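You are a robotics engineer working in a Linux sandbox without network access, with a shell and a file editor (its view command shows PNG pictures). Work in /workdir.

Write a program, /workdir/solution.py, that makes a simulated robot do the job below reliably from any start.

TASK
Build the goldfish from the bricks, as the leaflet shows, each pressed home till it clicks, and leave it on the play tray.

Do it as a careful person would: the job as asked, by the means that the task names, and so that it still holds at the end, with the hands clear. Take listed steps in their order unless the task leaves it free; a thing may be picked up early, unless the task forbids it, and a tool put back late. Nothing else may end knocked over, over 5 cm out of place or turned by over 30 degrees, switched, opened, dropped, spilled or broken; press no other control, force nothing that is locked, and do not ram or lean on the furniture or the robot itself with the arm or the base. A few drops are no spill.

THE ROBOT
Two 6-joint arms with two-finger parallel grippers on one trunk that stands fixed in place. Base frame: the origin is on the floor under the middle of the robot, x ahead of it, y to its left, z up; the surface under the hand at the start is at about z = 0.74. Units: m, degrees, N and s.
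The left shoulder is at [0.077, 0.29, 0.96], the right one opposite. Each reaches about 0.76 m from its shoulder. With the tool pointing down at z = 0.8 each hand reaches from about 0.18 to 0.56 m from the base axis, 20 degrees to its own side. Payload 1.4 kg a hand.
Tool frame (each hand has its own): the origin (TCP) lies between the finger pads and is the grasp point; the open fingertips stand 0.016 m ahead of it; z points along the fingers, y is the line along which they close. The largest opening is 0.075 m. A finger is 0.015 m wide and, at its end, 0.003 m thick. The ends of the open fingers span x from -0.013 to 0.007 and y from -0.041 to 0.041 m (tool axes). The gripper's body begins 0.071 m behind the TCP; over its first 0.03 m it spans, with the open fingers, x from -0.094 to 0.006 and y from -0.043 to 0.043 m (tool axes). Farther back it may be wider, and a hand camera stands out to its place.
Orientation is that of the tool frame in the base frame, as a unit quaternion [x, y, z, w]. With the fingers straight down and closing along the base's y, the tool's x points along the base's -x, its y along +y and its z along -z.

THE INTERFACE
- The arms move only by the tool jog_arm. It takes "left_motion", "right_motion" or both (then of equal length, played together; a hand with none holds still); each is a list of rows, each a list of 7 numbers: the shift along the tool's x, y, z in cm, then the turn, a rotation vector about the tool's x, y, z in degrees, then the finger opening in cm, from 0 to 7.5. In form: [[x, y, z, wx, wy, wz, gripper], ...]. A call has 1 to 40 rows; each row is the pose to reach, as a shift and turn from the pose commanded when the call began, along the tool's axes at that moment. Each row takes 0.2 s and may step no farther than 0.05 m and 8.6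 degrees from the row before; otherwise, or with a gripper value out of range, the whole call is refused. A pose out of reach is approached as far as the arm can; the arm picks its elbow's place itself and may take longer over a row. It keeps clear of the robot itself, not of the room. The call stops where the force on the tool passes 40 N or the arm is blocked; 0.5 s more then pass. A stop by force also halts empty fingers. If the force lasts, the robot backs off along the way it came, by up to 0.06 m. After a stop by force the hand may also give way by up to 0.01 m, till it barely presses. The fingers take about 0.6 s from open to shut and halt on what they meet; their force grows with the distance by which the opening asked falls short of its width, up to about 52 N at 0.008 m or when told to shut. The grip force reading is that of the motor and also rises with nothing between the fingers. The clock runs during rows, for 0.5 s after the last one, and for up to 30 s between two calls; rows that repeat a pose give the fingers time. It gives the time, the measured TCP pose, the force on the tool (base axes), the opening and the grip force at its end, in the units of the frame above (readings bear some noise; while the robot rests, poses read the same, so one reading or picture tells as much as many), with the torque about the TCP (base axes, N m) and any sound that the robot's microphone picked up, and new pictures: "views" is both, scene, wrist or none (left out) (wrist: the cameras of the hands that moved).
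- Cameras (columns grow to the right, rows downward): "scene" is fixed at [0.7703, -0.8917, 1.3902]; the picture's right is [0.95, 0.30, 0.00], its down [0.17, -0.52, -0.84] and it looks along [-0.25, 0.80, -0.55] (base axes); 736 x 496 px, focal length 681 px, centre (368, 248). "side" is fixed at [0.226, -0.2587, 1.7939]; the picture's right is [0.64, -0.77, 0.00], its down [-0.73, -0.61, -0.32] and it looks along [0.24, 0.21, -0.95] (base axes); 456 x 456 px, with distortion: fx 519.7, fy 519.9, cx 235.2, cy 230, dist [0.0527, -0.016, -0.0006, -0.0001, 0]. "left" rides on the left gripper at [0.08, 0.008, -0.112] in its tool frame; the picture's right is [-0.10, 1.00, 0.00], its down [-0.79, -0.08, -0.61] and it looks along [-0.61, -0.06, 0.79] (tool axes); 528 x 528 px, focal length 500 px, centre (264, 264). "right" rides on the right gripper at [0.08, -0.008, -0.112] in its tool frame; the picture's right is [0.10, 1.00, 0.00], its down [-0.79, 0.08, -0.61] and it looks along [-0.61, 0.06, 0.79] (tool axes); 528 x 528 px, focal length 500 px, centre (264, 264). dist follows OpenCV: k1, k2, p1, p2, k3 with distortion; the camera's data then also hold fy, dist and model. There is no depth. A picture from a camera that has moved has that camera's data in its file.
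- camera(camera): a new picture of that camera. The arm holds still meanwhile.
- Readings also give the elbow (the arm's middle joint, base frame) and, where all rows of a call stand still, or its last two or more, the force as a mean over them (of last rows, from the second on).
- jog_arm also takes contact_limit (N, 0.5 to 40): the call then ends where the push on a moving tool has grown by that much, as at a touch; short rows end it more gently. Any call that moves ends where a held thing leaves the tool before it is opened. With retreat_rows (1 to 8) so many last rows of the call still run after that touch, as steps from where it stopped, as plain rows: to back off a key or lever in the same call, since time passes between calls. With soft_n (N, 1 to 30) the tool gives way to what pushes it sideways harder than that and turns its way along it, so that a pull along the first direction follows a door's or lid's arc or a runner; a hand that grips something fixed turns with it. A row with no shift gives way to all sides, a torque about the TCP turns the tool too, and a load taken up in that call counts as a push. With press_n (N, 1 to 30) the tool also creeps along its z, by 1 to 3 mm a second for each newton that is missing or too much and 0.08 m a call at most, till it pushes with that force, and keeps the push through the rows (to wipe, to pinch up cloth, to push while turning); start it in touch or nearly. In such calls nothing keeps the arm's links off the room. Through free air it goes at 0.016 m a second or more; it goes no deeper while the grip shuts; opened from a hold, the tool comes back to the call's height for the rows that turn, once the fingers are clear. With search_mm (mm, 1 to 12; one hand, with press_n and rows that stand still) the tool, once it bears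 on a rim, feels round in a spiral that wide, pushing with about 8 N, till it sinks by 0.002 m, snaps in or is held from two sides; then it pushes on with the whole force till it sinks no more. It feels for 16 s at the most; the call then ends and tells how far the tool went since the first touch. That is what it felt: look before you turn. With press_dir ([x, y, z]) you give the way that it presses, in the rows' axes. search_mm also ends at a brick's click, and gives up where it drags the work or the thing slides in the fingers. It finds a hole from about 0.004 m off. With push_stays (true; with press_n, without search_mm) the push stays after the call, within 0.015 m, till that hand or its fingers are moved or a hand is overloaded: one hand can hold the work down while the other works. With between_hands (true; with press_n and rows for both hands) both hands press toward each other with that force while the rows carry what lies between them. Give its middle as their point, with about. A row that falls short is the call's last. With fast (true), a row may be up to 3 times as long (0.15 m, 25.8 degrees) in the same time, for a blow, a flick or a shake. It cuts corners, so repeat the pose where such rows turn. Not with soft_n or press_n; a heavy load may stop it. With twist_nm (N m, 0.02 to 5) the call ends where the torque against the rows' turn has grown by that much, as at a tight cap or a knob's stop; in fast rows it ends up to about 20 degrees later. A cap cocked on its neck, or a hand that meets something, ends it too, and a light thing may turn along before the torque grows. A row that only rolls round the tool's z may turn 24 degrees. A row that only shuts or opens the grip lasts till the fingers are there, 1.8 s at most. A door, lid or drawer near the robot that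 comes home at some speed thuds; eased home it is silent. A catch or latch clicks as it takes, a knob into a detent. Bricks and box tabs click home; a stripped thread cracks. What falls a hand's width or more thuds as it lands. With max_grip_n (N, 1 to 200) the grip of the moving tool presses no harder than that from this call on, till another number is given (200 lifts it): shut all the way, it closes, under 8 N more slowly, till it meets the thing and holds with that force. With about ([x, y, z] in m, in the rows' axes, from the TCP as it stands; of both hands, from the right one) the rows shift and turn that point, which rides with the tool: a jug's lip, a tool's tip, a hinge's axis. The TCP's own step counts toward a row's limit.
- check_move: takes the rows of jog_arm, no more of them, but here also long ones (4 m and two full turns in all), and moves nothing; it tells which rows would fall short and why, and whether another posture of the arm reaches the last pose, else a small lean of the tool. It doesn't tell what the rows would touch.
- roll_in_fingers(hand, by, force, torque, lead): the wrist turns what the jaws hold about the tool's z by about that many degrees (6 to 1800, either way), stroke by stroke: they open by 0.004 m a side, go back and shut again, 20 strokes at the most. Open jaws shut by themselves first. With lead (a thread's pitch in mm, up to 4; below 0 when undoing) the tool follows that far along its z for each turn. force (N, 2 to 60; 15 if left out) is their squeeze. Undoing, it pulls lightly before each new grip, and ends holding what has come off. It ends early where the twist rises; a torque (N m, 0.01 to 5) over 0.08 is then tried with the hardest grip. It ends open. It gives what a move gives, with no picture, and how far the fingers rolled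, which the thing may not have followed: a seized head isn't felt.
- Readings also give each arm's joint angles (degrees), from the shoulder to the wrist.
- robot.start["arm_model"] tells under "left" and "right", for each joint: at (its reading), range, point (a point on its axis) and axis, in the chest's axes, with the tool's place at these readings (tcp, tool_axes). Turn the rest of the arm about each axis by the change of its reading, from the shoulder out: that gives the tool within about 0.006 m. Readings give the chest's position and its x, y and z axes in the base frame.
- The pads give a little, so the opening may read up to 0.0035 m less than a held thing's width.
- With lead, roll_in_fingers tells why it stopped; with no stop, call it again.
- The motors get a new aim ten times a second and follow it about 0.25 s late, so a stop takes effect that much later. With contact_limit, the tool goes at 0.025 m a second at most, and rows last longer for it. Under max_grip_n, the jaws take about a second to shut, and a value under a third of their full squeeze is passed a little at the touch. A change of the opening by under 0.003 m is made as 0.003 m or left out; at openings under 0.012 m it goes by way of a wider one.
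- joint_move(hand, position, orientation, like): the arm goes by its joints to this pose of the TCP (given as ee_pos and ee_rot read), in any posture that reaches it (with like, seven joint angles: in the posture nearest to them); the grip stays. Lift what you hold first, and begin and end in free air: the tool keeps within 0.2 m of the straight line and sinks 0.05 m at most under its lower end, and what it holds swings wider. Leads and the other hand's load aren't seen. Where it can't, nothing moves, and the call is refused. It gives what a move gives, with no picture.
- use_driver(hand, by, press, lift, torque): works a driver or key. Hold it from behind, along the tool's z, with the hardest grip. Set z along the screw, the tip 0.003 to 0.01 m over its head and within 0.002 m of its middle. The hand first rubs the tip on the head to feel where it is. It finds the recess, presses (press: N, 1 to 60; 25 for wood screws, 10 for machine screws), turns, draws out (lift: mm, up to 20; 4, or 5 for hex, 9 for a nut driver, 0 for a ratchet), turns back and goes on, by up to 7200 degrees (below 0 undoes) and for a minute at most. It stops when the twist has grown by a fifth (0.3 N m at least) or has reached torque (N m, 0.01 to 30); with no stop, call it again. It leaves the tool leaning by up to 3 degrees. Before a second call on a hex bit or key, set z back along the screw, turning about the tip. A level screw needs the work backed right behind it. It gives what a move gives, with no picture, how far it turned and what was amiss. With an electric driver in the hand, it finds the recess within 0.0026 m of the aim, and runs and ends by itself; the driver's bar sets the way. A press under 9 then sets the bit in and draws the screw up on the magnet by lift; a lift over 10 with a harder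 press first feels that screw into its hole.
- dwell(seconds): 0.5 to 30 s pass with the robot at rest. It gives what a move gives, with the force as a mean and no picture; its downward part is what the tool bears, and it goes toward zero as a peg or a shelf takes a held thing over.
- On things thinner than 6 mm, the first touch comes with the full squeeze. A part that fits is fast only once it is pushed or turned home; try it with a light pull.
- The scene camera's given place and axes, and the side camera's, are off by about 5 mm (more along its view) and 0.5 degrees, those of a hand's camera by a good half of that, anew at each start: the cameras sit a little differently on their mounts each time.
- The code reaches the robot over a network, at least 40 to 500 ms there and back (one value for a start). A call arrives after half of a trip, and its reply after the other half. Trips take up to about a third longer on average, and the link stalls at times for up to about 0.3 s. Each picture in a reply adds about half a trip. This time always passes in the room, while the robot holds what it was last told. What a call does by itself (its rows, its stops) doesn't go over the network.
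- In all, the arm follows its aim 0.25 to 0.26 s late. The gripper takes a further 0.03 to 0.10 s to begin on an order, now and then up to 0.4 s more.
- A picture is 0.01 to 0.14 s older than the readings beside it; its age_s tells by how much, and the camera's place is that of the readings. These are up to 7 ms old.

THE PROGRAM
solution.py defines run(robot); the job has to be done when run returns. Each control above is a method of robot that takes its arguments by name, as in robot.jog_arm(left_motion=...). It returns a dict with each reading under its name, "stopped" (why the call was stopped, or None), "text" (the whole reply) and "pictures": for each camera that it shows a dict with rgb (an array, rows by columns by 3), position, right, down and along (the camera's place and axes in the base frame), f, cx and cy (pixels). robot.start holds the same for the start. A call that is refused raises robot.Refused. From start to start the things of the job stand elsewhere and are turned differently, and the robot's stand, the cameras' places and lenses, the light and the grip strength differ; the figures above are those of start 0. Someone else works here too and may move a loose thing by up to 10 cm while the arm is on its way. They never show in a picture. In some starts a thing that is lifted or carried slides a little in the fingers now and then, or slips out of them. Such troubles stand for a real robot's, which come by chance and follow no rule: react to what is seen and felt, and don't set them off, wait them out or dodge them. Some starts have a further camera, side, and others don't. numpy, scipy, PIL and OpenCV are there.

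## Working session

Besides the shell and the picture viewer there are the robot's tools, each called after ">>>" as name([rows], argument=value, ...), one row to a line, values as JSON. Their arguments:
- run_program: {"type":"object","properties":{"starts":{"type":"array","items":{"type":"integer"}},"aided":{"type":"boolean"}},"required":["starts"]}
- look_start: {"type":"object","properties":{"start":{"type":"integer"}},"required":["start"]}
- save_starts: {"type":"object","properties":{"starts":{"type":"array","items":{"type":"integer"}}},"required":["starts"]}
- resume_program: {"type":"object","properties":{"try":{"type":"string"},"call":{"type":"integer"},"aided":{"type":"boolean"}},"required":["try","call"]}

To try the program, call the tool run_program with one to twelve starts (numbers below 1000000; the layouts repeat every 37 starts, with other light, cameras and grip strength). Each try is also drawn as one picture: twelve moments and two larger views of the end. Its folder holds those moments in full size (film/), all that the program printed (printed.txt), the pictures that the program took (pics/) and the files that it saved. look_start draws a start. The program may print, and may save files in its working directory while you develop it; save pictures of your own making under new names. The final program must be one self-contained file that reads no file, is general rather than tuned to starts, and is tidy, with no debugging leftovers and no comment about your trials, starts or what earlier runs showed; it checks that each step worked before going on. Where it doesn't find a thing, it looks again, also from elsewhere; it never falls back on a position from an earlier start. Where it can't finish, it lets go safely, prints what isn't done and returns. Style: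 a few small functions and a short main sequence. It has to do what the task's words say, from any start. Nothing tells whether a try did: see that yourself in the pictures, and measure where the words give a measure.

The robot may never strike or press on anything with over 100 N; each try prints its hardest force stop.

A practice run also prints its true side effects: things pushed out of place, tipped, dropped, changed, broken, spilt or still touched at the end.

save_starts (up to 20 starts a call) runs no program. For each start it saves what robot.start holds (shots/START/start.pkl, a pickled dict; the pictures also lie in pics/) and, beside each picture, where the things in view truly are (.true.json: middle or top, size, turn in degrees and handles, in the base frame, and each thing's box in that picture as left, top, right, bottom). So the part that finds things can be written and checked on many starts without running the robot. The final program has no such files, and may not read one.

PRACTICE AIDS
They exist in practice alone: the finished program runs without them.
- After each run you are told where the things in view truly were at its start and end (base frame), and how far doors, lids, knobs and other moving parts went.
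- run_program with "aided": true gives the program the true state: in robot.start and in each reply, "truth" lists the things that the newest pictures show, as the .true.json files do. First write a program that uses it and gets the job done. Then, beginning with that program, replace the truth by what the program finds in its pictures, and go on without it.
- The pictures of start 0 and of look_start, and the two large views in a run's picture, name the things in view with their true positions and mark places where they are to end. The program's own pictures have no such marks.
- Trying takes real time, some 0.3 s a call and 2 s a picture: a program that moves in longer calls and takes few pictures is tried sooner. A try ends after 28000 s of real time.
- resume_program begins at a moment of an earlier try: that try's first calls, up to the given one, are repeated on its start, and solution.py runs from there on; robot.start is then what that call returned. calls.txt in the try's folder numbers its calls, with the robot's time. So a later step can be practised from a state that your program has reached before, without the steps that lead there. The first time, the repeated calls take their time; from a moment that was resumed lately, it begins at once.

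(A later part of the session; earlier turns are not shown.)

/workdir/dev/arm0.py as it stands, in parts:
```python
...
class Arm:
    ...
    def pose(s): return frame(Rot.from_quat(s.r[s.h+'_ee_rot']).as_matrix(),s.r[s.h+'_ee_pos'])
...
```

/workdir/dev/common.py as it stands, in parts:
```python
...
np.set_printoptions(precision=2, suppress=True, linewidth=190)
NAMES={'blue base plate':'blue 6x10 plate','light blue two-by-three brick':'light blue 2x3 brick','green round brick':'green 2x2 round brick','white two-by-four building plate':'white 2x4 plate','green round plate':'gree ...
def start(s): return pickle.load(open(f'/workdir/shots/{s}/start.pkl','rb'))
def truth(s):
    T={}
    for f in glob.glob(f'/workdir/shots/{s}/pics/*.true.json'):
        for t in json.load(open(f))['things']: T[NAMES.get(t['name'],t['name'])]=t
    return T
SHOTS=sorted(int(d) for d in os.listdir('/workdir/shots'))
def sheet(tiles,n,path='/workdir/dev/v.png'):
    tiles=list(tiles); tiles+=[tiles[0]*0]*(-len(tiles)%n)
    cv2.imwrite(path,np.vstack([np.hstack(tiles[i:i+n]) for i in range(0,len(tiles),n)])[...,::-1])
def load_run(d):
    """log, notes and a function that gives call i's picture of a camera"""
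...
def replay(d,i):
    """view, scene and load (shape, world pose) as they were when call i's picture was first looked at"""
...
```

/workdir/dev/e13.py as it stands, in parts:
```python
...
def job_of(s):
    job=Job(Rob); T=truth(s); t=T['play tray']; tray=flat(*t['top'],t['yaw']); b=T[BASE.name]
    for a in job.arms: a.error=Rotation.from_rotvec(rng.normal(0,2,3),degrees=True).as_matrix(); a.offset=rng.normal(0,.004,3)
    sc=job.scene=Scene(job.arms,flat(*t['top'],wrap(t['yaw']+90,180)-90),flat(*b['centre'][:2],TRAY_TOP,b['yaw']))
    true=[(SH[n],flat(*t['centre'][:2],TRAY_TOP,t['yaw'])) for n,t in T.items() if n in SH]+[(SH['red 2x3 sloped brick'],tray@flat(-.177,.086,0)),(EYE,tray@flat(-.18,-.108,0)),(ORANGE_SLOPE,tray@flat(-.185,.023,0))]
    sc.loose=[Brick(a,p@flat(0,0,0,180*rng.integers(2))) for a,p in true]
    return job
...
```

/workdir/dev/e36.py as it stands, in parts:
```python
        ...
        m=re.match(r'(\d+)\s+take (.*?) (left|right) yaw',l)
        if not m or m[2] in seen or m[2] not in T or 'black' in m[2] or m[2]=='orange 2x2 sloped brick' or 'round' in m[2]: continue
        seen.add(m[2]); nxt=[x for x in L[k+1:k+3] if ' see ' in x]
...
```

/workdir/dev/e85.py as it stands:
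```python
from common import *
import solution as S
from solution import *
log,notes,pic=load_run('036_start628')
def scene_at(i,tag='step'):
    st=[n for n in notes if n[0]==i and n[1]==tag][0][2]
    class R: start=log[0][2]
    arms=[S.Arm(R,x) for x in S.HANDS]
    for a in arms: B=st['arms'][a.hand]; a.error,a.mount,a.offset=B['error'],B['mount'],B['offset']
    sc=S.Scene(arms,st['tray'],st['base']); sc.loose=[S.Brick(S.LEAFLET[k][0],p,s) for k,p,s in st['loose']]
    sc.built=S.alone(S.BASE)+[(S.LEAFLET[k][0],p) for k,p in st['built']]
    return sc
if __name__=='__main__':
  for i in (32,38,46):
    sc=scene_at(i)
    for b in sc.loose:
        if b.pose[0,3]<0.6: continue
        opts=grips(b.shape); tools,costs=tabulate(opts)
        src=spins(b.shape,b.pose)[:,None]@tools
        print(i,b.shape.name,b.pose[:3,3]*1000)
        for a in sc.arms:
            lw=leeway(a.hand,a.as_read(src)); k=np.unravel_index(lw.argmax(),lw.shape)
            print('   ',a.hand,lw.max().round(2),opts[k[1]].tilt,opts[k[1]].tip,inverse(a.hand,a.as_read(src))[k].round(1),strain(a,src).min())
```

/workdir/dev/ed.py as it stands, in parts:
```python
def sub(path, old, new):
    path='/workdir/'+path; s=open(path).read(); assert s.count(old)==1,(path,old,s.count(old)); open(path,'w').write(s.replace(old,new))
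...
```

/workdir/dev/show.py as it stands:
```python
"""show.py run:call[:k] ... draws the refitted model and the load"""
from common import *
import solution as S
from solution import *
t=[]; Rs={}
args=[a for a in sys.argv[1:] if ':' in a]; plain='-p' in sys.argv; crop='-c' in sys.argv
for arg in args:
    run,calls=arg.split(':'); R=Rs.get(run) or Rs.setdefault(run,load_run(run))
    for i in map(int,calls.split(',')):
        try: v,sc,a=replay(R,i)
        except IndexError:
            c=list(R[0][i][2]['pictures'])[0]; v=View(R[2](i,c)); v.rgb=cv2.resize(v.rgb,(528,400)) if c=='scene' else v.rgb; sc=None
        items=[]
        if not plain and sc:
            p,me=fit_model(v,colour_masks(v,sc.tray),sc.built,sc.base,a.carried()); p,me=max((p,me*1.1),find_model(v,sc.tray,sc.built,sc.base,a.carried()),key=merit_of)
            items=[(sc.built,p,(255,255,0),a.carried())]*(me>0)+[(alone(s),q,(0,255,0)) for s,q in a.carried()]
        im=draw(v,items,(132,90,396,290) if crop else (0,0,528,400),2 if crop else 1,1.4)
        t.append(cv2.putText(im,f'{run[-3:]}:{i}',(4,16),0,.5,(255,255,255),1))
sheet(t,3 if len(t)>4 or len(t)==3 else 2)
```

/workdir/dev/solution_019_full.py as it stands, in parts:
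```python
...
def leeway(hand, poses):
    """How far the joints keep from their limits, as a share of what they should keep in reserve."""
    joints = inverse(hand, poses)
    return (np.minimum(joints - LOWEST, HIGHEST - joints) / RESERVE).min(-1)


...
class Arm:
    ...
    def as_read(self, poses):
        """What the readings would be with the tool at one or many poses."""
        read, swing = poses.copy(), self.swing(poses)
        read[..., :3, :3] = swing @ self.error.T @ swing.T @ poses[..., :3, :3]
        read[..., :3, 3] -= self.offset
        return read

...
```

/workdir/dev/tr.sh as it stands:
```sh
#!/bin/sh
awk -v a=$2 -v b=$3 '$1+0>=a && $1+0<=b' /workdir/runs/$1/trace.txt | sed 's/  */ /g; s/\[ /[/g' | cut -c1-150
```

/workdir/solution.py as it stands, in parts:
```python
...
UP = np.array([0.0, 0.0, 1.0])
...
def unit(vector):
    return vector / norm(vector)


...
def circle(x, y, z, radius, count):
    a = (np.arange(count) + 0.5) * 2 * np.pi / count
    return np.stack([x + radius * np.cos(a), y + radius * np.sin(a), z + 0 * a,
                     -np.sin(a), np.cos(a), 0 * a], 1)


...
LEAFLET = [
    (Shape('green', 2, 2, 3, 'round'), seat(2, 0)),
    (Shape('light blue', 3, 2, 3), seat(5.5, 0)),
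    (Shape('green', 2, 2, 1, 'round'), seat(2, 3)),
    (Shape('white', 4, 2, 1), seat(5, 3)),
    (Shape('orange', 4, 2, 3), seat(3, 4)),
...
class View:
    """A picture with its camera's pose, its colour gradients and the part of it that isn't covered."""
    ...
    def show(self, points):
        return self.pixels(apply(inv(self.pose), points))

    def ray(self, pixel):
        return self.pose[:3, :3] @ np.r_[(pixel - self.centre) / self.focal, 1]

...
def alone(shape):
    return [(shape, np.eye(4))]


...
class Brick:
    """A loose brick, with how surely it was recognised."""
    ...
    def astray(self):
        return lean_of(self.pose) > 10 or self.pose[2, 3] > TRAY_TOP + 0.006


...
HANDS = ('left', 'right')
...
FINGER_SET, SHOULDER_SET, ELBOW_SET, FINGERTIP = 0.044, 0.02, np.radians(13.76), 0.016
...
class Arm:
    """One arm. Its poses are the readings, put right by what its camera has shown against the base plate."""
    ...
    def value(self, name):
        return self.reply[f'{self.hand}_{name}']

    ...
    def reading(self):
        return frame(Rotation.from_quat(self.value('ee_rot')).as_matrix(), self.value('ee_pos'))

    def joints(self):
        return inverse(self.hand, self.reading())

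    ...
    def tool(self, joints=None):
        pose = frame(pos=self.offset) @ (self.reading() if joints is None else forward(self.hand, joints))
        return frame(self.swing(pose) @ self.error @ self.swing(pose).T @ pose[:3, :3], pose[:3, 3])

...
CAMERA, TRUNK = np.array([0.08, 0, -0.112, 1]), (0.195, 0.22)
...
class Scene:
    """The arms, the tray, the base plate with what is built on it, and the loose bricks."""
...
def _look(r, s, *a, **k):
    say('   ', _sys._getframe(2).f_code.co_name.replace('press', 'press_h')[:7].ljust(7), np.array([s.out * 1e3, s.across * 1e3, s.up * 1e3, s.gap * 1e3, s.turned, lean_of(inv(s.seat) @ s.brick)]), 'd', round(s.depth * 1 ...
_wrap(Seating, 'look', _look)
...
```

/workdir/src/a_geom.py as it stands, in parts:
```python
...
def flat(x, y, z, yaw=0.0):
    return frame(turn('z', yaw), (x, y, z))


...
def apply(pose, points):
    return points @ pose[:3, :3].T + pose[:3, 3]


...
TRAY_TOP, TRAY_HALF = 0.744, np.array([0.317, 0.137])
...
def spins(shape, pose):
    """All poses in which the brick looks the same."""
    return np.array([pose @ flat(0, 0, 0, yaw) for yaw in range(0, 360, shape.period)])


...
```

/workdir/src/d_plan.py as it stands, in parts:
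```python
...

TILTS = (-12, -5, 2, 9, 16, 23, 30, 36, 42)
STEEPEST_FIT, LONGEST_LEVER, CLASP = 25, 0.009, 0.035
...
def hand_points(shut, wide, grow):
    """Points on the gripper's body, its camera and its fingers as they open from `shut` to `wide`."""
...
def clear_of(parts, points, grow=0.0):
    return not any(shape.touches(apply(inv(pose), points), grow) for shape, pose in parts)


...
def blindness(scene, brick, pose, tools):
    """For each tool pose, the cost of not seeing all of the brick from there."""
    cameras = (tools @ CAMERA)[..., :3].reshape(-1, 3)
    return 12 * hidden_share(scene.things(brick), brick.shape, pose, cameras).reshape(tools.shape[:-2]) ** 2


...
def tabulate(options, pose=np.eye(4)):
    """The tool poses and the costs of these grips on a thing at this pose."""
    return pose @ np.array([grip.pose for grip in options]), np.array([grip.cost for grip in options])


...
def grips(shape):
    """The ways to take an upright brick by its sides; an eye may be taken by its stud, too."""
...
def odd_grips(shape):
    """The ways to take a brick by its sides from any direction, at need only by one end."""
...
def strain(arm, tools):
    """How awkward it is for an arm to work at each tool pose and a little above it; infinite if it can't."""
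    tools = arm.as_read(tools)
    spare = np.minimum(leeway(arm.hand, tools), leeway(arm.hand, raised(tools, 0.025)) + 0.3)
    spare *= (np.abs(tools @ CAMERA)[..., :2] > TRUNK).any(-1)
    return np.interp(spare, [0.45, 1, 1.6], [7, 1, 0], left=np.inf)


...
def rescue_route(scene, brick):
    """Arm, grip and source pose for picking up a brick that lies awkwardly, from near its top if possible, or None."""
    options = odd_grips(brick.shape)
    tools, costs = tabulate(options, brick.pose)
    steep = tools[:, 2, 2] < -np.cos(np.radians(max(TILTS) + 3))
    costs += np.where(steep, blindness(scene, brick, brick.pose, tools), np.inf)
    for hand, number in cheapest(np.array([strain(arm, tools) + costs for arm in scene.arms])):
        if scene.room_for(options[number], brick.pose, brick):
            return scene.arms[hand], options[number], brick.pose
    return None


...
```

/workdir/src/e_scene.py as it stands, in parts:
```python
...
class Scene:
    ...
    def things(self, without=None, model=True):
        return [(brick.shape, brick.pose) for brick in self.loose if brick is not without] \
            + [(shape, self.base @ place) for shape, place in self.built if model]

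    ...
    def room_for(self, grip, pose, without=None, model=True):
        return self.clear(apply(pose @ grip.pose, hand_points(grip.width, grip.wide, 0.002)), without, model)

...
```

```bash
cd /workdir/dev && cat > e86.py <<'E'
from e85 import *
for i in (32,38,46):
    sc=scene_at(i); b=[b for b in sc.loose if b.shape.colour=='light blue'][0]
    opts=odd_grips(b.shape); tools,costs=tabulate(opts,b.pose)
    for a in sc.arms:
        lw=leeway(a.hand,a.as_read(tools)); st=strain(a,tools)
        for k in np.flatnonzero(lw>.1):
            g=opts[k]
            if abs(g.tilt)<60:
                pts=apply(b.pose@g.pose,hand_points(g.width,g.wide,.002))
                print(i,a.hand,g.yaw,g.tilt,g.tip*1000,lw[k].round(2),st[k].round(1),sc.room_for(g,b.pose,b),((pts[:,2].min()-TRAY_TOP)*1000).round(1),[s.name for s,p in sc.things(b) if not clear_of([(s,p)],pts)],blindness(sc,b,b.pose,tools[k:k+1]))
for s in (36,13,50,20,35,3,40): print(s,truth(s)['light blue 2x3 brick']['centre'])
E
timeout 200 python e86.py
```

```text
32 left 270 49 [ 0.    1.99 11.33] 1.53 0.1 False 2.9 ['orange 2x3 plate', 'blue 6x10 plate'] [0.]
32 left 270 49 [ 0.    6.52 15.26] 1.7 0.0 True 6.8 [] [0.]
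32 left 270 49 [ 0.   10.75  9.6 ] 1.85 0.0 False 1.2 ['orange 2x3 plate', 'blue 6x10 plate'] [0.]
32 left 270 57 [ 0.    4.72 12.66] 2.58 0.0 False -18.1 ['orange 2x3 plate', 'blue 6x10 plate'] [0.]
32 left 270 57 [ 0.    9.75 15.93] 2.7 0.0 False -14.8 ['blue 6x10 plate'] [0.]
32 left 270 57 [ 0.   10.75  9.6 ] 2.72 0.0 False -21.2 ['orange 2x3 plate', 'blue 6x10 plate'] [12.]
32 right 270 49 [ 0.    1.99 11.33] 0.11 inf False 2.9 ['orange 2x3 plate', 'blue 6x10 plate'] [0.]
32 right 270 49 [ 0.    6.52 15.26] 0.57 5.7 True 6.8 [] [0.]
32 right 270 49 [ 0.   10.75  9.6 ] 0.87 2.5 False 1.2 ['orange 2x3 plate', 'blue 6x10 plate'] [0.]
32 right 270 57 [ 0.    4.72 12.66] 1.91 0.0 False -18.1 ['orange 2x3 plate', 'blue 6x10 plate'] [0.]
32 right 270 57 [ 0.    9.75 15.93] 2.07 0.0 False -14.8 ['blue 6x10 plate'] [0.]
32 right 270 57 [ 0.   10.75  9.6 ] 2.1 0.0 False -21.2 ['orange 2x3 plate', 'blue 6x10 plate'] [12.]
38 left 270 49 [ 0.    1.99 11.33] 1.5 0.2 False 2.9 ['blue 6x10 plate'] [0.]
38 left 270 49 [ 0.    6.52 15.26] 1.67 0.0 False 6.8 ['blue 6x10 plate'] [0.]
38 left 270 49 [ 0.   10.75  9.6 ] 1.83 0.0 False 1.2 ['blue 6x10 plate'] [0.]
38 left 270 57 [ 0.    4.72 12.66] 2.56 0.0 False -18.1 ['blue 6x10 plate'] [0.]
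38 left 270 57 [ 0.    9.75 15.93] 2.69 0.0 False -14.8 ['blue 6x10 plate'] [0.]
38 left 270 57 [ 0.   10.75  9.6 ] 2.71 0.0 False -21.2 ['blue 6x10 plate'] [12.]
38 right 270 49 [ 0.    1.99 11.33] 1.06 0.9 False 2.9 ['blue 6x10 plate'] [0.]
38 right 270 49 [ 0.    6.52 15.26] 1.27 0.6 False 6.8 ['blue 6x10 plate'] [0.]
38 right 270 49 [ 0.   10.75  9.6 ] 1.45 0.2 False 1.2 ['blue 6x10 plate'] [0.]
38 right 270 57 [ 0.    4.72 12.66] 2.28 0.0 False -18.1 ['blue 6x10 plate'] [0.]
38 right 270 57 [ 0.    9.75 15.93] 2.42 0.0 False -14.8 ['blue 6x10 plate'] [0.]
38 right 270 57 [ 0.   10.75  9.6 ] 2.44 0.0 False -21.2 ['blue 6x10 plate'] [12.]
46 left 270 49 [ 0.    1.99 11.33] 1.31 0.5 False 2.9 ['blue 6x10 plate'] [0.]
46 left 270 49 [ 0.    6.52 15.26] 1.5 0.2 False 6.8 ['blue 6x10 plate'] [0.]
46 left 270 49 [ 0.   10.75  9.6 ] 1.66 0.0 False 1.2 ['blue 6x10 plate'] [0.]
46 left 270 57 [ 0.    4.72 12.66] 2.43 0.0 False -18.1 ['blue 6x10 plate'] [0.]
46 left 270 57 [ 0.    9.75 15.93] 2.57 0.0 False -14.8 ['blue 6x10 plate'] [0.]
46 left 270 57 [ 0.   10.75  9.6 ] 2.59 0.0 False -21.2 ['blue 6x10 plate'] [12.]
46 right 270 49 [ 0.    1.99 11.33] 1.37 0.4 False 2.9 ['blue 6x10 plate'] [0.]
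46 right 270 49 [ 0.    6.52 15.26] 1.55 0.1 False 6.8 ['blue 6x10 plate'] [0.]
46 right 270 49 [ 0.   10.75  9.6 ] 1.71 0.0 False 1.2 ['blue 6x10 plate'] [0.]
46 right 270 57 [ 0.    4.72 12.66] 2.45 0.0 False -18.1 ['blue 6x10 plate'] [0.]
46 right 270 57 [ 0.    9.75 15.93] 2.59 0.0 False -14.8 ['blue 6x10 plate'] [0.]
46 right 270 57 [ 0.   10.75  9.6 ] 2.61 0.0 False -21.2 ['blue 6x10 plate'] [12.]
36 [0.641, 0.018, 0.756]
13 [0.631, 0.004, 0.756]
50 [0.631, 0.004, 0.756]
20 [0.608, -0.102, 0.756]
35 [0.631, 0.019, 0.756]
3 [0.536, -0.023, 0.756]
40 [0.536, -0.024, 0.756]
```

```bash
cd /workdir && grep -H " take .* tilt 42" runs/0[23]*/trace.txt | sed 's/runs.//; s/.trace.txt//; s/  */ /g' | cut -c1-150 | head -20; cd dev; cat > e87.py <<'E'
"""how much farther out each layout's hardest brick could lie and still be reached by an ordinary grip"""
from e13 import *
rows=[]
for s in range(37):
    job=job_of(s); sc=job.scene; worst=[]
    for a in job.arms: a.error=np.eye(3); a.offset=np.zeros(3)
    for b in sc.loose:
        tools,_=tabulate([g for g in grips(b.shape) if not g.by_stud])
        for d in np.arange(0.06,-0.031,-0.003):
            if min(strain(a,spins(b.shape,flat(d,0,0)@b.pose)[:,None]@tools).min() for a in job.arms)<np.inf: break
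        worst.append((round(d*1000),b.shape.name))
    rows.append((sorted(worst)[:3],s))
for r in sorted(rows)[:12]: print(r)
E
timeout 400 python e87.py
```

```text
028_start555:210 take orange 2x3 plate left yaw -90 tilt 42 tip [0. 0. 5.21] at [629.6 18.2 744. 91.2 0. ]
028_start566:63 take white 2x4 plate right yaw 0 tilt 42 tip [0. 0. 5.21] at [564.5 -50.5 744. 95.5 0. ]
028_start566:293 take black 1x1 round brick right yaw -240 tilt 42 tip [ 0. 0. 11.01] at [638. -9.2 744. -90. 0. ]
028_start566:321 take black 1x1 round brick left yaw 60 tilt 42 tip [ 0. 0. 11.01] at [634.1 35.3 744. -90. 0. ]
030_start585:48 take light blue 2x3 brick left yaw 90 tilt 42 tip [ 0. 0. 11.01] at [620.3 32.8 744. -84.1 0. ]
031_start616:207 take orange 2x3 plate left yaw 0 tilt 42 tip [0. 0. 5.21] at [608.6 9.8 744. -78.1 0. ]
031_start617:344 take red 2x3 sloped brick left yaw 90 tilt 42 tip [0. 0. 5.21] at [640.2 184.3 744. -91.2 0. ]
031_start622:379 take red 2x3 sloped brick left yaw 90 tilt 42 tip [0. 0. 5.21] at [598.3 196. 744. -84.1 0. ]
036_start629:217 take orange 2x3 plate left yaw 90 tilt 42 tip [0. 0. 5.21] at [634.2 25.8 744. -89.6 0. ]
036_start630:81 take white 2x4 plate right yaw -180 tilt 42 tip [0. 0. 5.21] at [ 543.9 -177.6 744. -89.2 0. ]
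([(6, 'orange 2x3 plate'), (18, 'orange 2x4 plate'), (18, 'red 2x3 sloped brick')], 20)
([(9, 'light blue 2x3 brick'), (51, 'orange 2x3 plate'), (60, 'black 1x1 round brick')], 36)
([(12, 'light blue 2x3 brick'), (57, 'orange 2x3 plate'), (60, 'black 1x1 round brick')], 13)
([(24, 'light blue 2x3 brick'), (60, 'black 1x1 round brick'), (60, 'black 1x1 round brick')], 35)
([(33, 'orange 2x3 plate'), (60, 'black 1x1 round brick'), (60, 'black 1x1 round brick')], 0)
([(36, 'black 1x1 round brick'), (48, 'black 1x1 round brick'), (51, 'white 1x2 brick')], 11)
([(36, 'light blue 2x3 brick'), (60, 'black 1x1 round brick'), (60, 'black 1x1 round brick')], 15)
([(42, 'light blue 2x3 brick'), (60, 'black 1x1 round brick'), (60, 'black 1x1 round brick')], 30)
([(45, 'black 1x1 round brick'), (45, 'white 1x2 brick'), (48, 'black 1x1 round brick')], 5)
([(45, 'light blue 2x3 brick'), (60, 'black 1x1 round brick'), (60, 'black 1x1 round brick')], 4)
([(45, 'light blue 2x3 brick'), (60, 'black 1x1 round brick'), (60, 'black 1x1 round brick')], 25)
([(45, 'orange 2x3 plate'), (60, 'black 1x1 round brick'), (60, 'black 1x1 round brick')], 24)
```

```bash
cd /workdir/dev && cat > e88.py <<'E'
from common import *
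from solution import *
best=[]
for s in SHOTS:
    st=start(s); v=View(st['pictures']['scene'])
    class R: start=st
    for h in HANDS:
        a=Arm(R,h); t=a.reading(); c=apply(t,CAMERA[:3]); ray=unit(c-v.pose[:3,3]); px=v.show(c[None])[0]
        if 90<px[0]<v.rgb.shape[1]-90 and 60<px[1]<v.rgb.shape[0]-100: best.append((abs(ray@t[:3,1])/norm(c-v.pose[:3,3])**.3,s,h))
tiles=[]
for _,s,h in sorted(best)[::-1][:4]:
    st=start(s); v=View(st['pictures']['scene'])
    class R: start=st
    t=Arm(R,h).reading(); c=v.show(apply(t,np.array([[0.02,0,-0.07]])))[0].astype(int)
    im=cv2.resize(np.pad(v.rgb,((150,150),(150,150),(0,0)))[c[1]:c[1]+300,c[0]:c[0]+300],None,fx=2,fy=2,interpolation=cv2.INTER_CUBIC)
    im=np.uint8(255*(im/255)**.6)
    for p in v.show(apply(t,np.mgrid[0.066:0.112:2j,-0.028:0.028:2j,-0.144:-0.1:2j].reshape(3,-1).T).tolist()+np.zeros(3)).tolist()+v.show(apply(t,np.array([[0,.0375,.016],[0,-.0375,.016]]))).tolist():
        cv2.circle(im,tuple(((np.array(p)-c+150)*2).astype(int).tolist()),2,(255,0,0),-1)
    tiles.append(im); print(s,h)
sheet(tiles,2)
E
timeout 300 python e88.py
```

```text
29 right
22 left
24 left
9 left
```

View /workdir/dev/v.png

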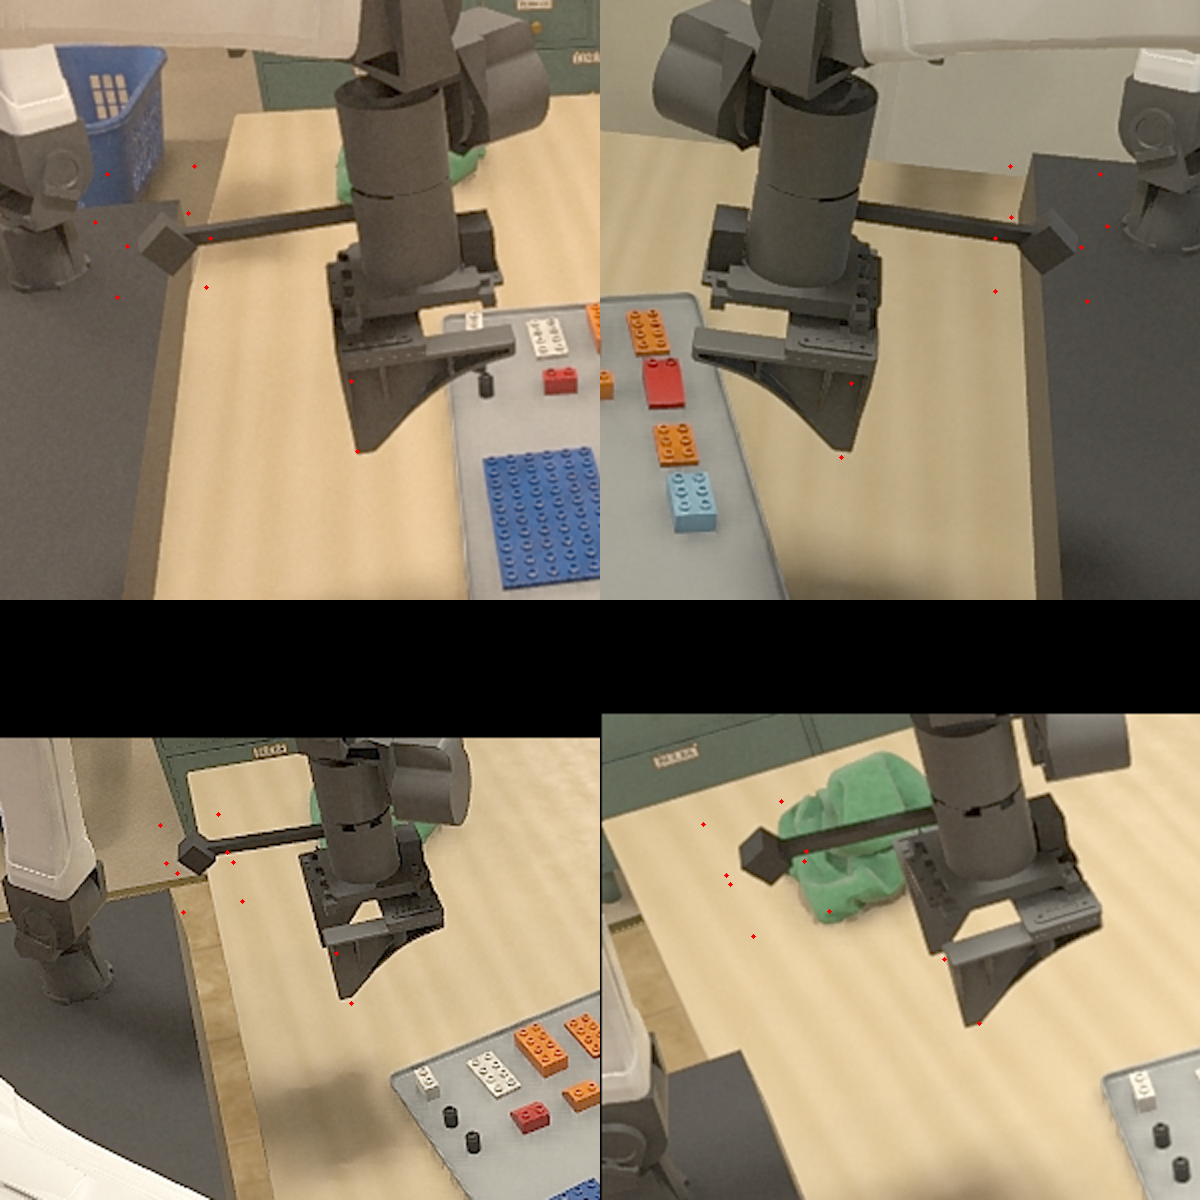

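```bash
cd /workdir && cp -r src dev/src_036 && cd dev && python - <<'E'
from ed import sub
sub('/workdir/src/d_plan.py','TILTS = (-12, -5, 2, 9, 16, 23, 30, 36, 42)','TILTS = (-12, -5, 2, 9, 16, 23, 30, 36, 42, 47)')
sub('/workdir/src/d_plan.py','''    steep = tools[:, 2, 2] < -np.cos(np.radians(max(TILTS) + 3))
    costs += np.where(steep, blindness(scene, brick, brick.pose, tools), np.inf)
''','''    slant = np.interp(np.degrees(np.arccos(-tools[:, 2, 2].clip(-1, 1))), [42, 50], [0, 2], right=np.inf)
    costs += slant + blindness(scene, brick, brick.pose, tools)
''')
E
cd .. && ./build.sh && grep -n "DROP" runs/036_start62{3,4,5,6,7,9}/trace.txt runs/036_start630/trace.txt | sed 's/runs.036_start//; s/.trace.txt:[0-9]*//; s/  */ /g'; dev/tr.sh 036_start626 255 345 | grep -v 'noted\|stops so\|find_model\|level\|plate \[' | head -50
```

```text
623:79 DROP 0.8 [ 531.1 80.7 777.8 -106. 1.5]
623:383 DROP 1 [ 478.8 -31. 831.8 -104.9 0.3]
624:127 DROP 1 [471.1 -39.6 816. -74.1 0.3]
624:267 DROP 0.37 [553. 110.5 838.4 -38.6 2. ]
624:377 DROP 0.75 [462.3 -5.8 841.5 -82.2 0.2]
625:125 DROP 0.77 [494.2 157.5 813.4 -70.5 1.8]
625:335 DROP 0.76 [ 496.2 92.8 836. -122.3 0.3]
626:236 DROP 0.91 [424.7 182.7 837.9 -70.6 0.1]
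627:83 DROP 0.05 [ 444.6 -135.8 784.1 176.8 2.1]
627:412 DROP 1 [474.2 -35.2 794. 89.1 0.6]
627:442 DROP 0.16 [ 553.2 -175.4 808.4 90. 1. ]
627:537 DROP 1 [474.4 32.6 814.5 88.5 1. ]
627:801 DROP 0.12 [458.4 159. 836.3 66.4 1.4]
629:281 DROP 0.39 [ 476.1 -242. 835.7 -25.5 9. ]
629:416 DROP 0.93 [446.4 -41.5 835. 97.4 0.7]
629:621 DROP 0.97 [463. -90.8 831.9 -85.3 1. ]
629:684 DROP 0.39 [523.8 40.2 856.6 91.2 1.9]
630:434 DROP 0.9 [482.1 158. 854.1 80.2 3.4]
257 strays [('red 2x2 sloped brick', 0.87, array([557.9, 222.4, 748.9, 34.8, 138.1]))]
257 STEP 12 red 2x2 sloped brick
257 rescue
257 take red 2x2 sloped brick left yaw -180 tilt -127 tip [-3.16 0. 7.22] at [557.9 222.4 748.9 34.8 138.1]
258 see red 2x2 sloped brick [-6.78 3.31 -5.29 0.21 0.98 -0.25] 0.19
259 see red 2x2 sloped brick [1.9 0.63 0.68 -0.02 -1.31 0.1 ] 0.67
260 see red 2x2 sloped brick [1.05 -1.18 -1.06 -0.23 -0.58 1.54] 0.68
260 straddled [0.51 -2.43 0.3 -1.46 -0.76 -0.75]
262 load [0.6 2.92 0.24 -0.24 0.21 -0.85] 0.56
262 held [1.75 0.14 -0.58 -0.68 -0.57 0.62] 0.56 0.031
262 put_down [416.4 238. 760.1 -27.3 90.4]
263 load [-0.51 0.04 -0.08 -0.42 0.07 1.19] 0.7
266 TROUBLE in see_brick the red 2x2 sloped brick isn't where it was
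266 RECOVER
289 strays [('red 2x2 sloped brick', 0.7, array([405.7, 238.4, 759.6, 165.1, 144.3]))]
289 STEP 12 red 2x2 sloped brick
289 rescue
289 take red 2x2 sloped brick left yaw -90 tilt -119 tip [0. 4.72 5.82] at [405.7 238.4 759.6 165.1 144.3]
290 see red 2x2 sloped brick [-11.54 -4.48 11.03 3.83 -4.47 2.88] 0.17
291 see red 2x2 sloped brick [-1.81 -0.34 -0.97 1.11 -0.74 2.56] 0.52
292 see red 2x2 sloped brick [1.56 -0.45 -0.43 1.11 -0.45 -4.76] 0.58
292 straddled [0.95 -0.73 0.59 3.72 -1.12 2.89]
294 load [-1.33 -0.82 0.25 -0.61 1.57 1.35] 0.55
294 held [0.38 -0.15 -1.33 0.6 0.89 -3.48] 0.55 0.031
294 put_down [415.9 238.3 760.6 137.2 82.4]
295 load [-0.66 1.31 -0.26 -0.33 0.71 1.09] 0.61
298 TROUBLE in see_brick the red 2x2 sloped brick isn't where it was
298 RECOVER
317 strays [('red 2x2 sloped brick', 0.76, array([390.3, 246.8, 776.5, 176.2, 135.4]))]
317 STEP 12 red 2x2 sloped brick
317 rescue
317 take red 2x2 sloped brick left yaw -90 tilt -111 tip [0. 2.87 4.3 ] at [390.3 246.8 776.5 176.2 135.4]
318 TROUBLE in see_brick the red 2x2 sloped brick isn't where it was
318 RECOVER
337 strays [('red 2x2 sloped brick', 0.76, array([390.2, 246.8, 775.3, 175.9, 135.3]))]
337 STEP 12 red 2x2 sloped brick
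337 rescue
337 take red 2x2 sloped brick left yaw -90 tilt -111 tip [0. 2.87 4.3 ] at [390.2 246.8 775.3 175.9 135.3]
338 TROUBLE in see_brick the red 2x2 sloped brick isn't where it was
338 RECOVERTraceback (most recent call last):
  File "<stdin>", line 2, in <module>
  File "/workdir/dev/ed.py", line 2, in sub
    path='/workdir/'+path; s=open(path).read(); assert s.count(old)==1,(path,old,s.count(old)); open(path,'w').write(s.replace(old,new))
                             ~~~~^^^^^^
FileNotFoundError: [Errno 2] No such file or directory: '/workdir//workdir/src/d_plan.py'
```

```bash
cd /workdir/dev && python - <<'E'
from ed import sub
sub('src/d_plan.py','TILTS = (-12, -5, 2, 9, 16, 23, 30, 36, 42)','TILTS = (-12, -5, 2, 9, 16, 23, 30, 36, 42, 47)')
sub('src/d_plan.py','''    steep = tools[:, 2, 2] < -np.cos(np.radians(max(TILTS) + 3))
    costs += np.where(steep, blindness(scene, brick, brick.pose, tools), np.inf)
''','''    slant = np.interp(np.degrees(np.arccos(-tools[:, 2, 2].clip(-1, 1))), [42, 50], [0, 2], right=np.inf)
    costs += slant + blindness(scene, brick, brick.pose, tools)
''')
E
cd .. && ./build.sh; dev/tr.sh 036_start626 338 760 | grep 'strays\|TROUBLE' | uniq -f1 | head -24 | cut -c1-130; cd dev; timeout 300 python show.py 036_start626:266,298,317,318,337,338 -p
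```

```text
338 TROUBLE in see_brick the red 2x2 sloped brick isn't where it was
361 strays [('red 2x2 sloped brick', 0.77, array([391. , 248.5, 774. , 176. , 136.2]))]
362 TROUBLE in see_brick the red 2x2 sloped brick isn't where it was
381 strays [('red 2x2 sloped brick', 0.8, array([404.2, 221.8, 757.6, 98. , 142.2]))]
390 TROUBLE in see_brick the red 2x2 sloped brick isn't where it was
409 strays [('red 2x2 sloped brick', 0.76, array([410.1, 235.4, 751.7, -87.4, 140.6]))]
417 TROUBLE in see_brick the red 2x2 sloped brick isn't where it was
436 strays [('red 2x2 sloped brick', 0.77, array([414.9, 233. , 752.7, -67.7, 140.9]))]
446 TROUBLE in see_brick the red 2x2 sloped brick isn't where it was
465 strays [('red 2x2 sloped brick', 0.81, array([404.4, 232.8, 754.4, 177.1, 139.4]))]
474 TROUBLE in see_brick the red 2x2 sloped brick isn't where it was
493 strays [('red 2x2 sloped brick', 0.76, array([417.5, 223.6, 755.5, -148.6, 140.5]))]
501 TROUBLE in see_brick the red 2x2 sloped brick isn't where it was
520 strays [('red 2x2 sloped brick', 0.81, array([407.6, 236.4, 753. , -73.4, 139.6]))]
530 TROUBLE in see_brick the red 2x2 sloped brick isn't where it was
549 strays [('red 2x2 sloped brick', 0.95, array([402.7, 227.4, 749.1, 92. , 141.4]))]
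557 TROUBLE in see_brick the red 2x2 sloped brick isn't where it was
576 strays [('red 2x2 sloped brick', 0.9, array([406.3, 232.5, 755.9, 82.2, 139.9]))]
584 TROUBLE in see_brick the red 2x2 sloped brick isn't where it was
607 strays [('red 2x2 sloped brick', 0.86, array([407.7, 218.1, 748.3, -168.1, 139.1]))]
616 TROUBLE in see_brick the red 2x2 sloped brick isn't where it was
635 strays [('red 2x2 sloped brick', 0.69, array([400.3, 228.9, 754.3, 45.2, 139.2]))]
636 strays [('red 2x2 sloped brick', 0.82, array([394. , 237.3, 754.8, -136.4, 140.7]))]
647 TROUBLE in see_brick the red 2x2 sloped brick isn't where it was
```

View /workdir/dev/v.png

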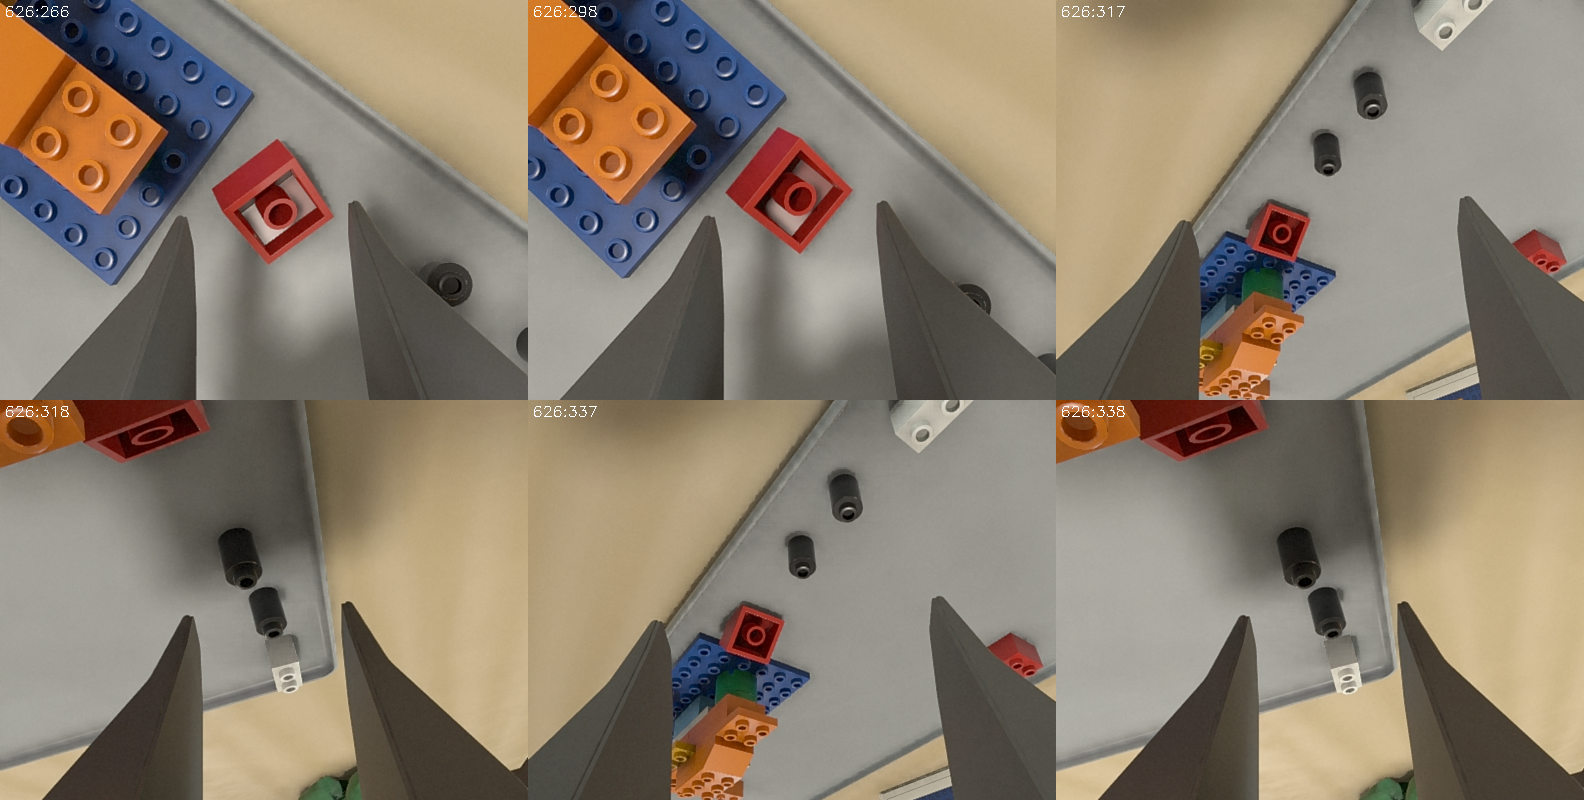

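```bash
cd /workdir; dev/tr.sh 036_start627 83 330 | grep -v 'noted\|stops so\|find_model\|level\|plate \[\|RECOVER\|STEP\|rescue' | sed 's/green 2x2 round plate//; s/array//' | head -44 | cut -c1-120; echo; dev/tr.sh 036_start629 684 830 | grep -v 'noted\|stops so\|find_model\|level\|plate \[\|RECOVER\|STEP\|rescue\| see \| load\|straddled\|held' | sed 's/orange 2x2 sloped brick//; s/array//' | uniq -f1 | head -30 | cut -c1-120
```

```text
83 DROP 0.05 [444.6 -135.8 784.1 176.8 2.1]
85 TROUBLE in add_brick dropped
104 strays [('', 0.84, ([418.1, -145.9, 756.2, -70.6, 178.4]))]
104 take  right yaw -15 tilt 145 tip [4.48 -1.2 9.83] at [418.1 -145.9 756.2 -70.6 178.4]
111 TROUBLE in straddle the fingers didn't get round the brick
131 strays [('', 0.8, ([419.1, -150.8, 753.1, 89.7, 179. ]))]
131 take  right yaw -225 tilt 145 tip [-3.28 3.28 9.83] at [419.1 -150.8 753.1 89.7 179. ]
138 TROUBLE in straddle the fingers didn't get round the brick
158 strays [('', 0.82, ([417.2, -147.3, 755.8, -88.4, 179.8]))]
158 take  right yaw -45 tilt 145 tip [3.28 -3.28 9.83] at [417.2 -147.3 755.8 -88.4 179.8]
165 TROUBLE in straddle the fingers didn't get round the brick
185 strays [('', 0.85, ([418.1, -151.1, 755.4, -2.7, 179.1]))]
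185 take  right yaw 45 tilt 145 tip [3.28 3.28 9.83] at [418.1 -151.1 755.4 -2.7 179.1]
192 TROUBLE in straddle the fingers didn't get round the brick
212 strays [('', 0.83, ([418.8, -150.7, 753.5, 48.8, 179.3]))]
212 take  right yaw -255 tilt 145 tip [-1.2 4.48 9.83] at [418.8 -150.7 753.5 48.8 179.3]
219 TROUBLE in straddle the fingers didn't get round the brick
238 take  right yaw 0 tilt 9 tip [0. 0. 2.14] at [427.9 -156.7 744. 21.6 0. ]
239 TROUBLE in see_brick the  isn't where it was
258 strays [('', 0.74, ([411.4, -147.3, 767.5, 175.3, 148.2]))]
258 take  right yaw 15 tilt 129 tip [5.19 1.39 7.55] at [411.4 -147.3 767.5 175.3 148.2]
265 TROUBLE in straddle the fingers didn't get round the brick
285 strays [('', 0.86, ([417.6, -151.7, 754.9, 178.1, 178.9]))]
285 take  right yaw -135 tilt 145 tip [-3.28 -3.28 9.83] at [417.6 -151.7 754.9 178.1 178.9]
292 TROUBLE in straddle the fingers didn't get round the brick
312 strays [('', 0.77, ([417.7, -152. , 755.3, -164.1, 165.6]))]
312 take  right yaw 30 tilt 153 tip [3.31 1.91 10.69] at [417.7 -152. 755.3 -164.1 165.6]
319 straddled [-1.18 1.72 -2.52 0.22 1.13 -5.04]
322 load [0.51 1.29 -1.64 -14.95 17.42 -7.87] 0.62
322 held [2.5 1.12 1.76 -13.08 16.84 -3. ] 0.62 0.0305
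322 put_down [440.9 -132. 784.5 -73.3 114.1]
323 load [-0.18 -0.09 0.64 1.43 -1.11 1.29] 0.73
326 TROUBLE in see_brick the  isn't where it was

684 DROP 0.39 [523.8 40.2 856.6 91.2 1.9]
685 heard: thud
686 TROUBLE in add_brick dropped
709 strays [('', 0.87, ([449.3, 43.5, 760. , 137.7, 140.7]))]
709 take  right yaw -180 tilt -127 tip [-3.16 0. 7.22] at [449.3 43.5 760. 137.7 140.7]
716 put_down [441.8 -212.8 760.3 106.1 81. ]
721 TROUBLE in see_brick the  isn't where it was
740 strays [('', 0.7, ([445.1, -199.2, 757.6, -64.2, 142.1]))]
740 take  right yaw -180 tilt -143 tip [-0.01 0. 9.58] at [445.1 -199.2 757.6 -64.2 142.1]
744 put_down [441.3 -235.8 760.9 -60.9 106. ]
748 TROUBLE in see_brick the  isn't where it was
767 strays [('', 0.74, ([450.5, -225.4, 752. , -57.5, 138.8]))]
767 take  right yaw -180 tilt -127 tip [-3.16 0. 7.22] at [450.5 -225.4 752. -57.5 138.8]
771 put_down [436.4 -260.4 760.2 -52.7 91.5]
775 TROUBLE in see_brick the  isn't where it was
794 strays [('', 0.74, ([457.2, -245.3, 760.5, -82. , 140.5]))]
794 take  right yaw 0 tilt 145 tip [0.16 0. 9.83] at [457.2 -245.3 760.5 -82. 140.5]
801 TROUBLE in straddle the fingers didn't get round the brick
821 strays [('', 0.71, ([446.3, -248.1, 758.4, -85.3, 140.5]))]
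821 take  right yaw -180 tilt -135 tip [-1.11 0. 8.49] at [446.3 -248.1 758.4 -85.3 140.5]
825 put_down [436.1 -260.2 760.6 -85.8 97.7]
829 TROUBLE in see_brick the  isn't where it was
```

```bash
cd /workdir; dev/tr.sh 036_start627 105 111 | sed 's/green 2x2 round plate//' | grep -v 'stops so'; cd dev; cat > e89.py <<'E'
from common import *
import solution as S
from solution import *
def scene_of(R,i,tag='step'):
    log,notes,pic=R
    st=[n for n in notes if n[0]==i and n[1]==tag][0][2]
    class Rb: start=log[0][2]
    arms=[S.Arm(Rb,x) for x in S.HANDS]
    for a in arms: B=st['arms'][a.hand]; a.error,a.mount,a.offset=B['error'],B['mount'],B['offset']
    sc=S.Scene(arms,st['tray'],st['base']); sc.loose=[S.Brick(S.LEAFLET[k][0],p,s) for k,p,s in st['loose']]
    sc.built=S.alone(S.BASE)+[(S.LEAFLET[k][0],p) for k,p in st['built']]
    return sc
if __name__=='__main__':
  R=load_run('036_start627')
  for i in range(105,112):
    v,sc,a=replay(R,i); print(i,(apply(a.tool(),FINGERTIP*UP)*1000).round(1),a.value('ft_force'),a.joints().round())
  for run,calls in (('036_start629',(709,740,767,821)),('036_start626',(257,549))):
    R=load_run(run)
    for i in calls:
        sc=scene_of(R,i); b=[b for b in sc.loose if b.astray()][0]
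        opts=odd_grips(b.shape); tools,costs=tabulate(opts,b.pose); sl=np.degrees(np.arccos(-tools[:,2,2]))
        bl=blindness(sc,b,b.pose,tools); st=np.array([strain(a,tools) for a in sc.arms]); o=[]
        for k,g in enumerate(opts):
            if g.yaw==180 and sl[k]<50 and -128<g.tilt<0 and k%3==0: o.append(f"{g.tilt}:{st[:,k].min():.1f}/{bl[k]:.0f}/{'TF'[not sc.room_for(g,b.pose,b)]}")
        print(i,o)
E
timeout 300 python e89.py;  timeout 300 python show.py 036_start627:105,106,111 -p
```

```text
105 see  [-0.42 0.06 0.66 2.78 3.11 -0.02] 0.17
106 see  [-0.1 -0.78 3.2 -0.32 0.25 -2.93] 0.57
107 see  [1.48 0.06 0.71 1.27 2.21 3.14] 0.6
108 see  [0.14 -0.05 0.2 0.83 2.24 5.14] 0.6
109 see  [0.49 0.25 -0.01 0.32 0.17 0.78] 0.61
110 see  [-0.14 0.09 -0.32 3.48 0.69 9.02] 0.65
111 see  [-0.02 -0.31 -0.14 0.45 2.72 1.52] 0.67
111 TROUBLE in straddle the fingers didn't get round the brick
111 RECOVER
105 [ 420.2 -150.5  787.1] [-1.9, -2.2, 0.3] [ 43.  44. 100.  42. -34. -82.]
106 [ 419.3 -151.9  755.9] [-2.0, -2.3, 3.6] [ 44.  51. 101.  36. -39. -79.]
107 [ 423.2 -150.6  754.8] [-3.6, -0.8, 7.2] [ 44.  50. 102.  33. -39. -83.]
108 [ 425.1 -151.4  754.2] [-4.4, -2.4, 9.0] [ 45.  53.  99.  35. -41. -79.]
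109 [ 424.3 -150.6  764.7] [-7.9, -3.5, 13.9] [ 45.  55.  93.  44. -43. -71.]
110 [ 421.4 -153.9  764. ] [-9.1, -5.8, 16.2] [ 45.  55.  93.  45. -42. -70.]
111 [ 426.1 -150.5  762.4] [-3.4, -1.8, 12.3] [ 44.  60.  84.  52. -42. -59.]
709 ['-127:0.5/0/T', '-119:5.5/0/T', '-111:inf/0/F', '-103:inf/0/F', '-95:inf/0/F']
740 ['-127:0.0/0/F', '-119:0.0/0/F', '-111:0.0/0/F', '-103:0.0/3/F', '-95:0.0/7/F']
767 ['-127:0.0/0/T', '-119:0.0/0/F', '-111:0.0/0/F', '-103:0.0/0/F', '-95:0.0/1/F']
821 ['-127:0.0/1/T', '-119:0.0/3/F', '-111:0.1/3/F', '-103:0.8/12/F', '-95:4.1/1/F']
257 ['-127:0.0/0/T', '-119:0.0/0/F', '-111:0.0/0/F', '-103:0.0/12/F', '-95:0.0/12/F']
549 ['-127:3.3/3/T', '-119:inf/3/F', '-111:inf/12/F', '-103:3.4/12/F', '-95:0.0/12/F']
```

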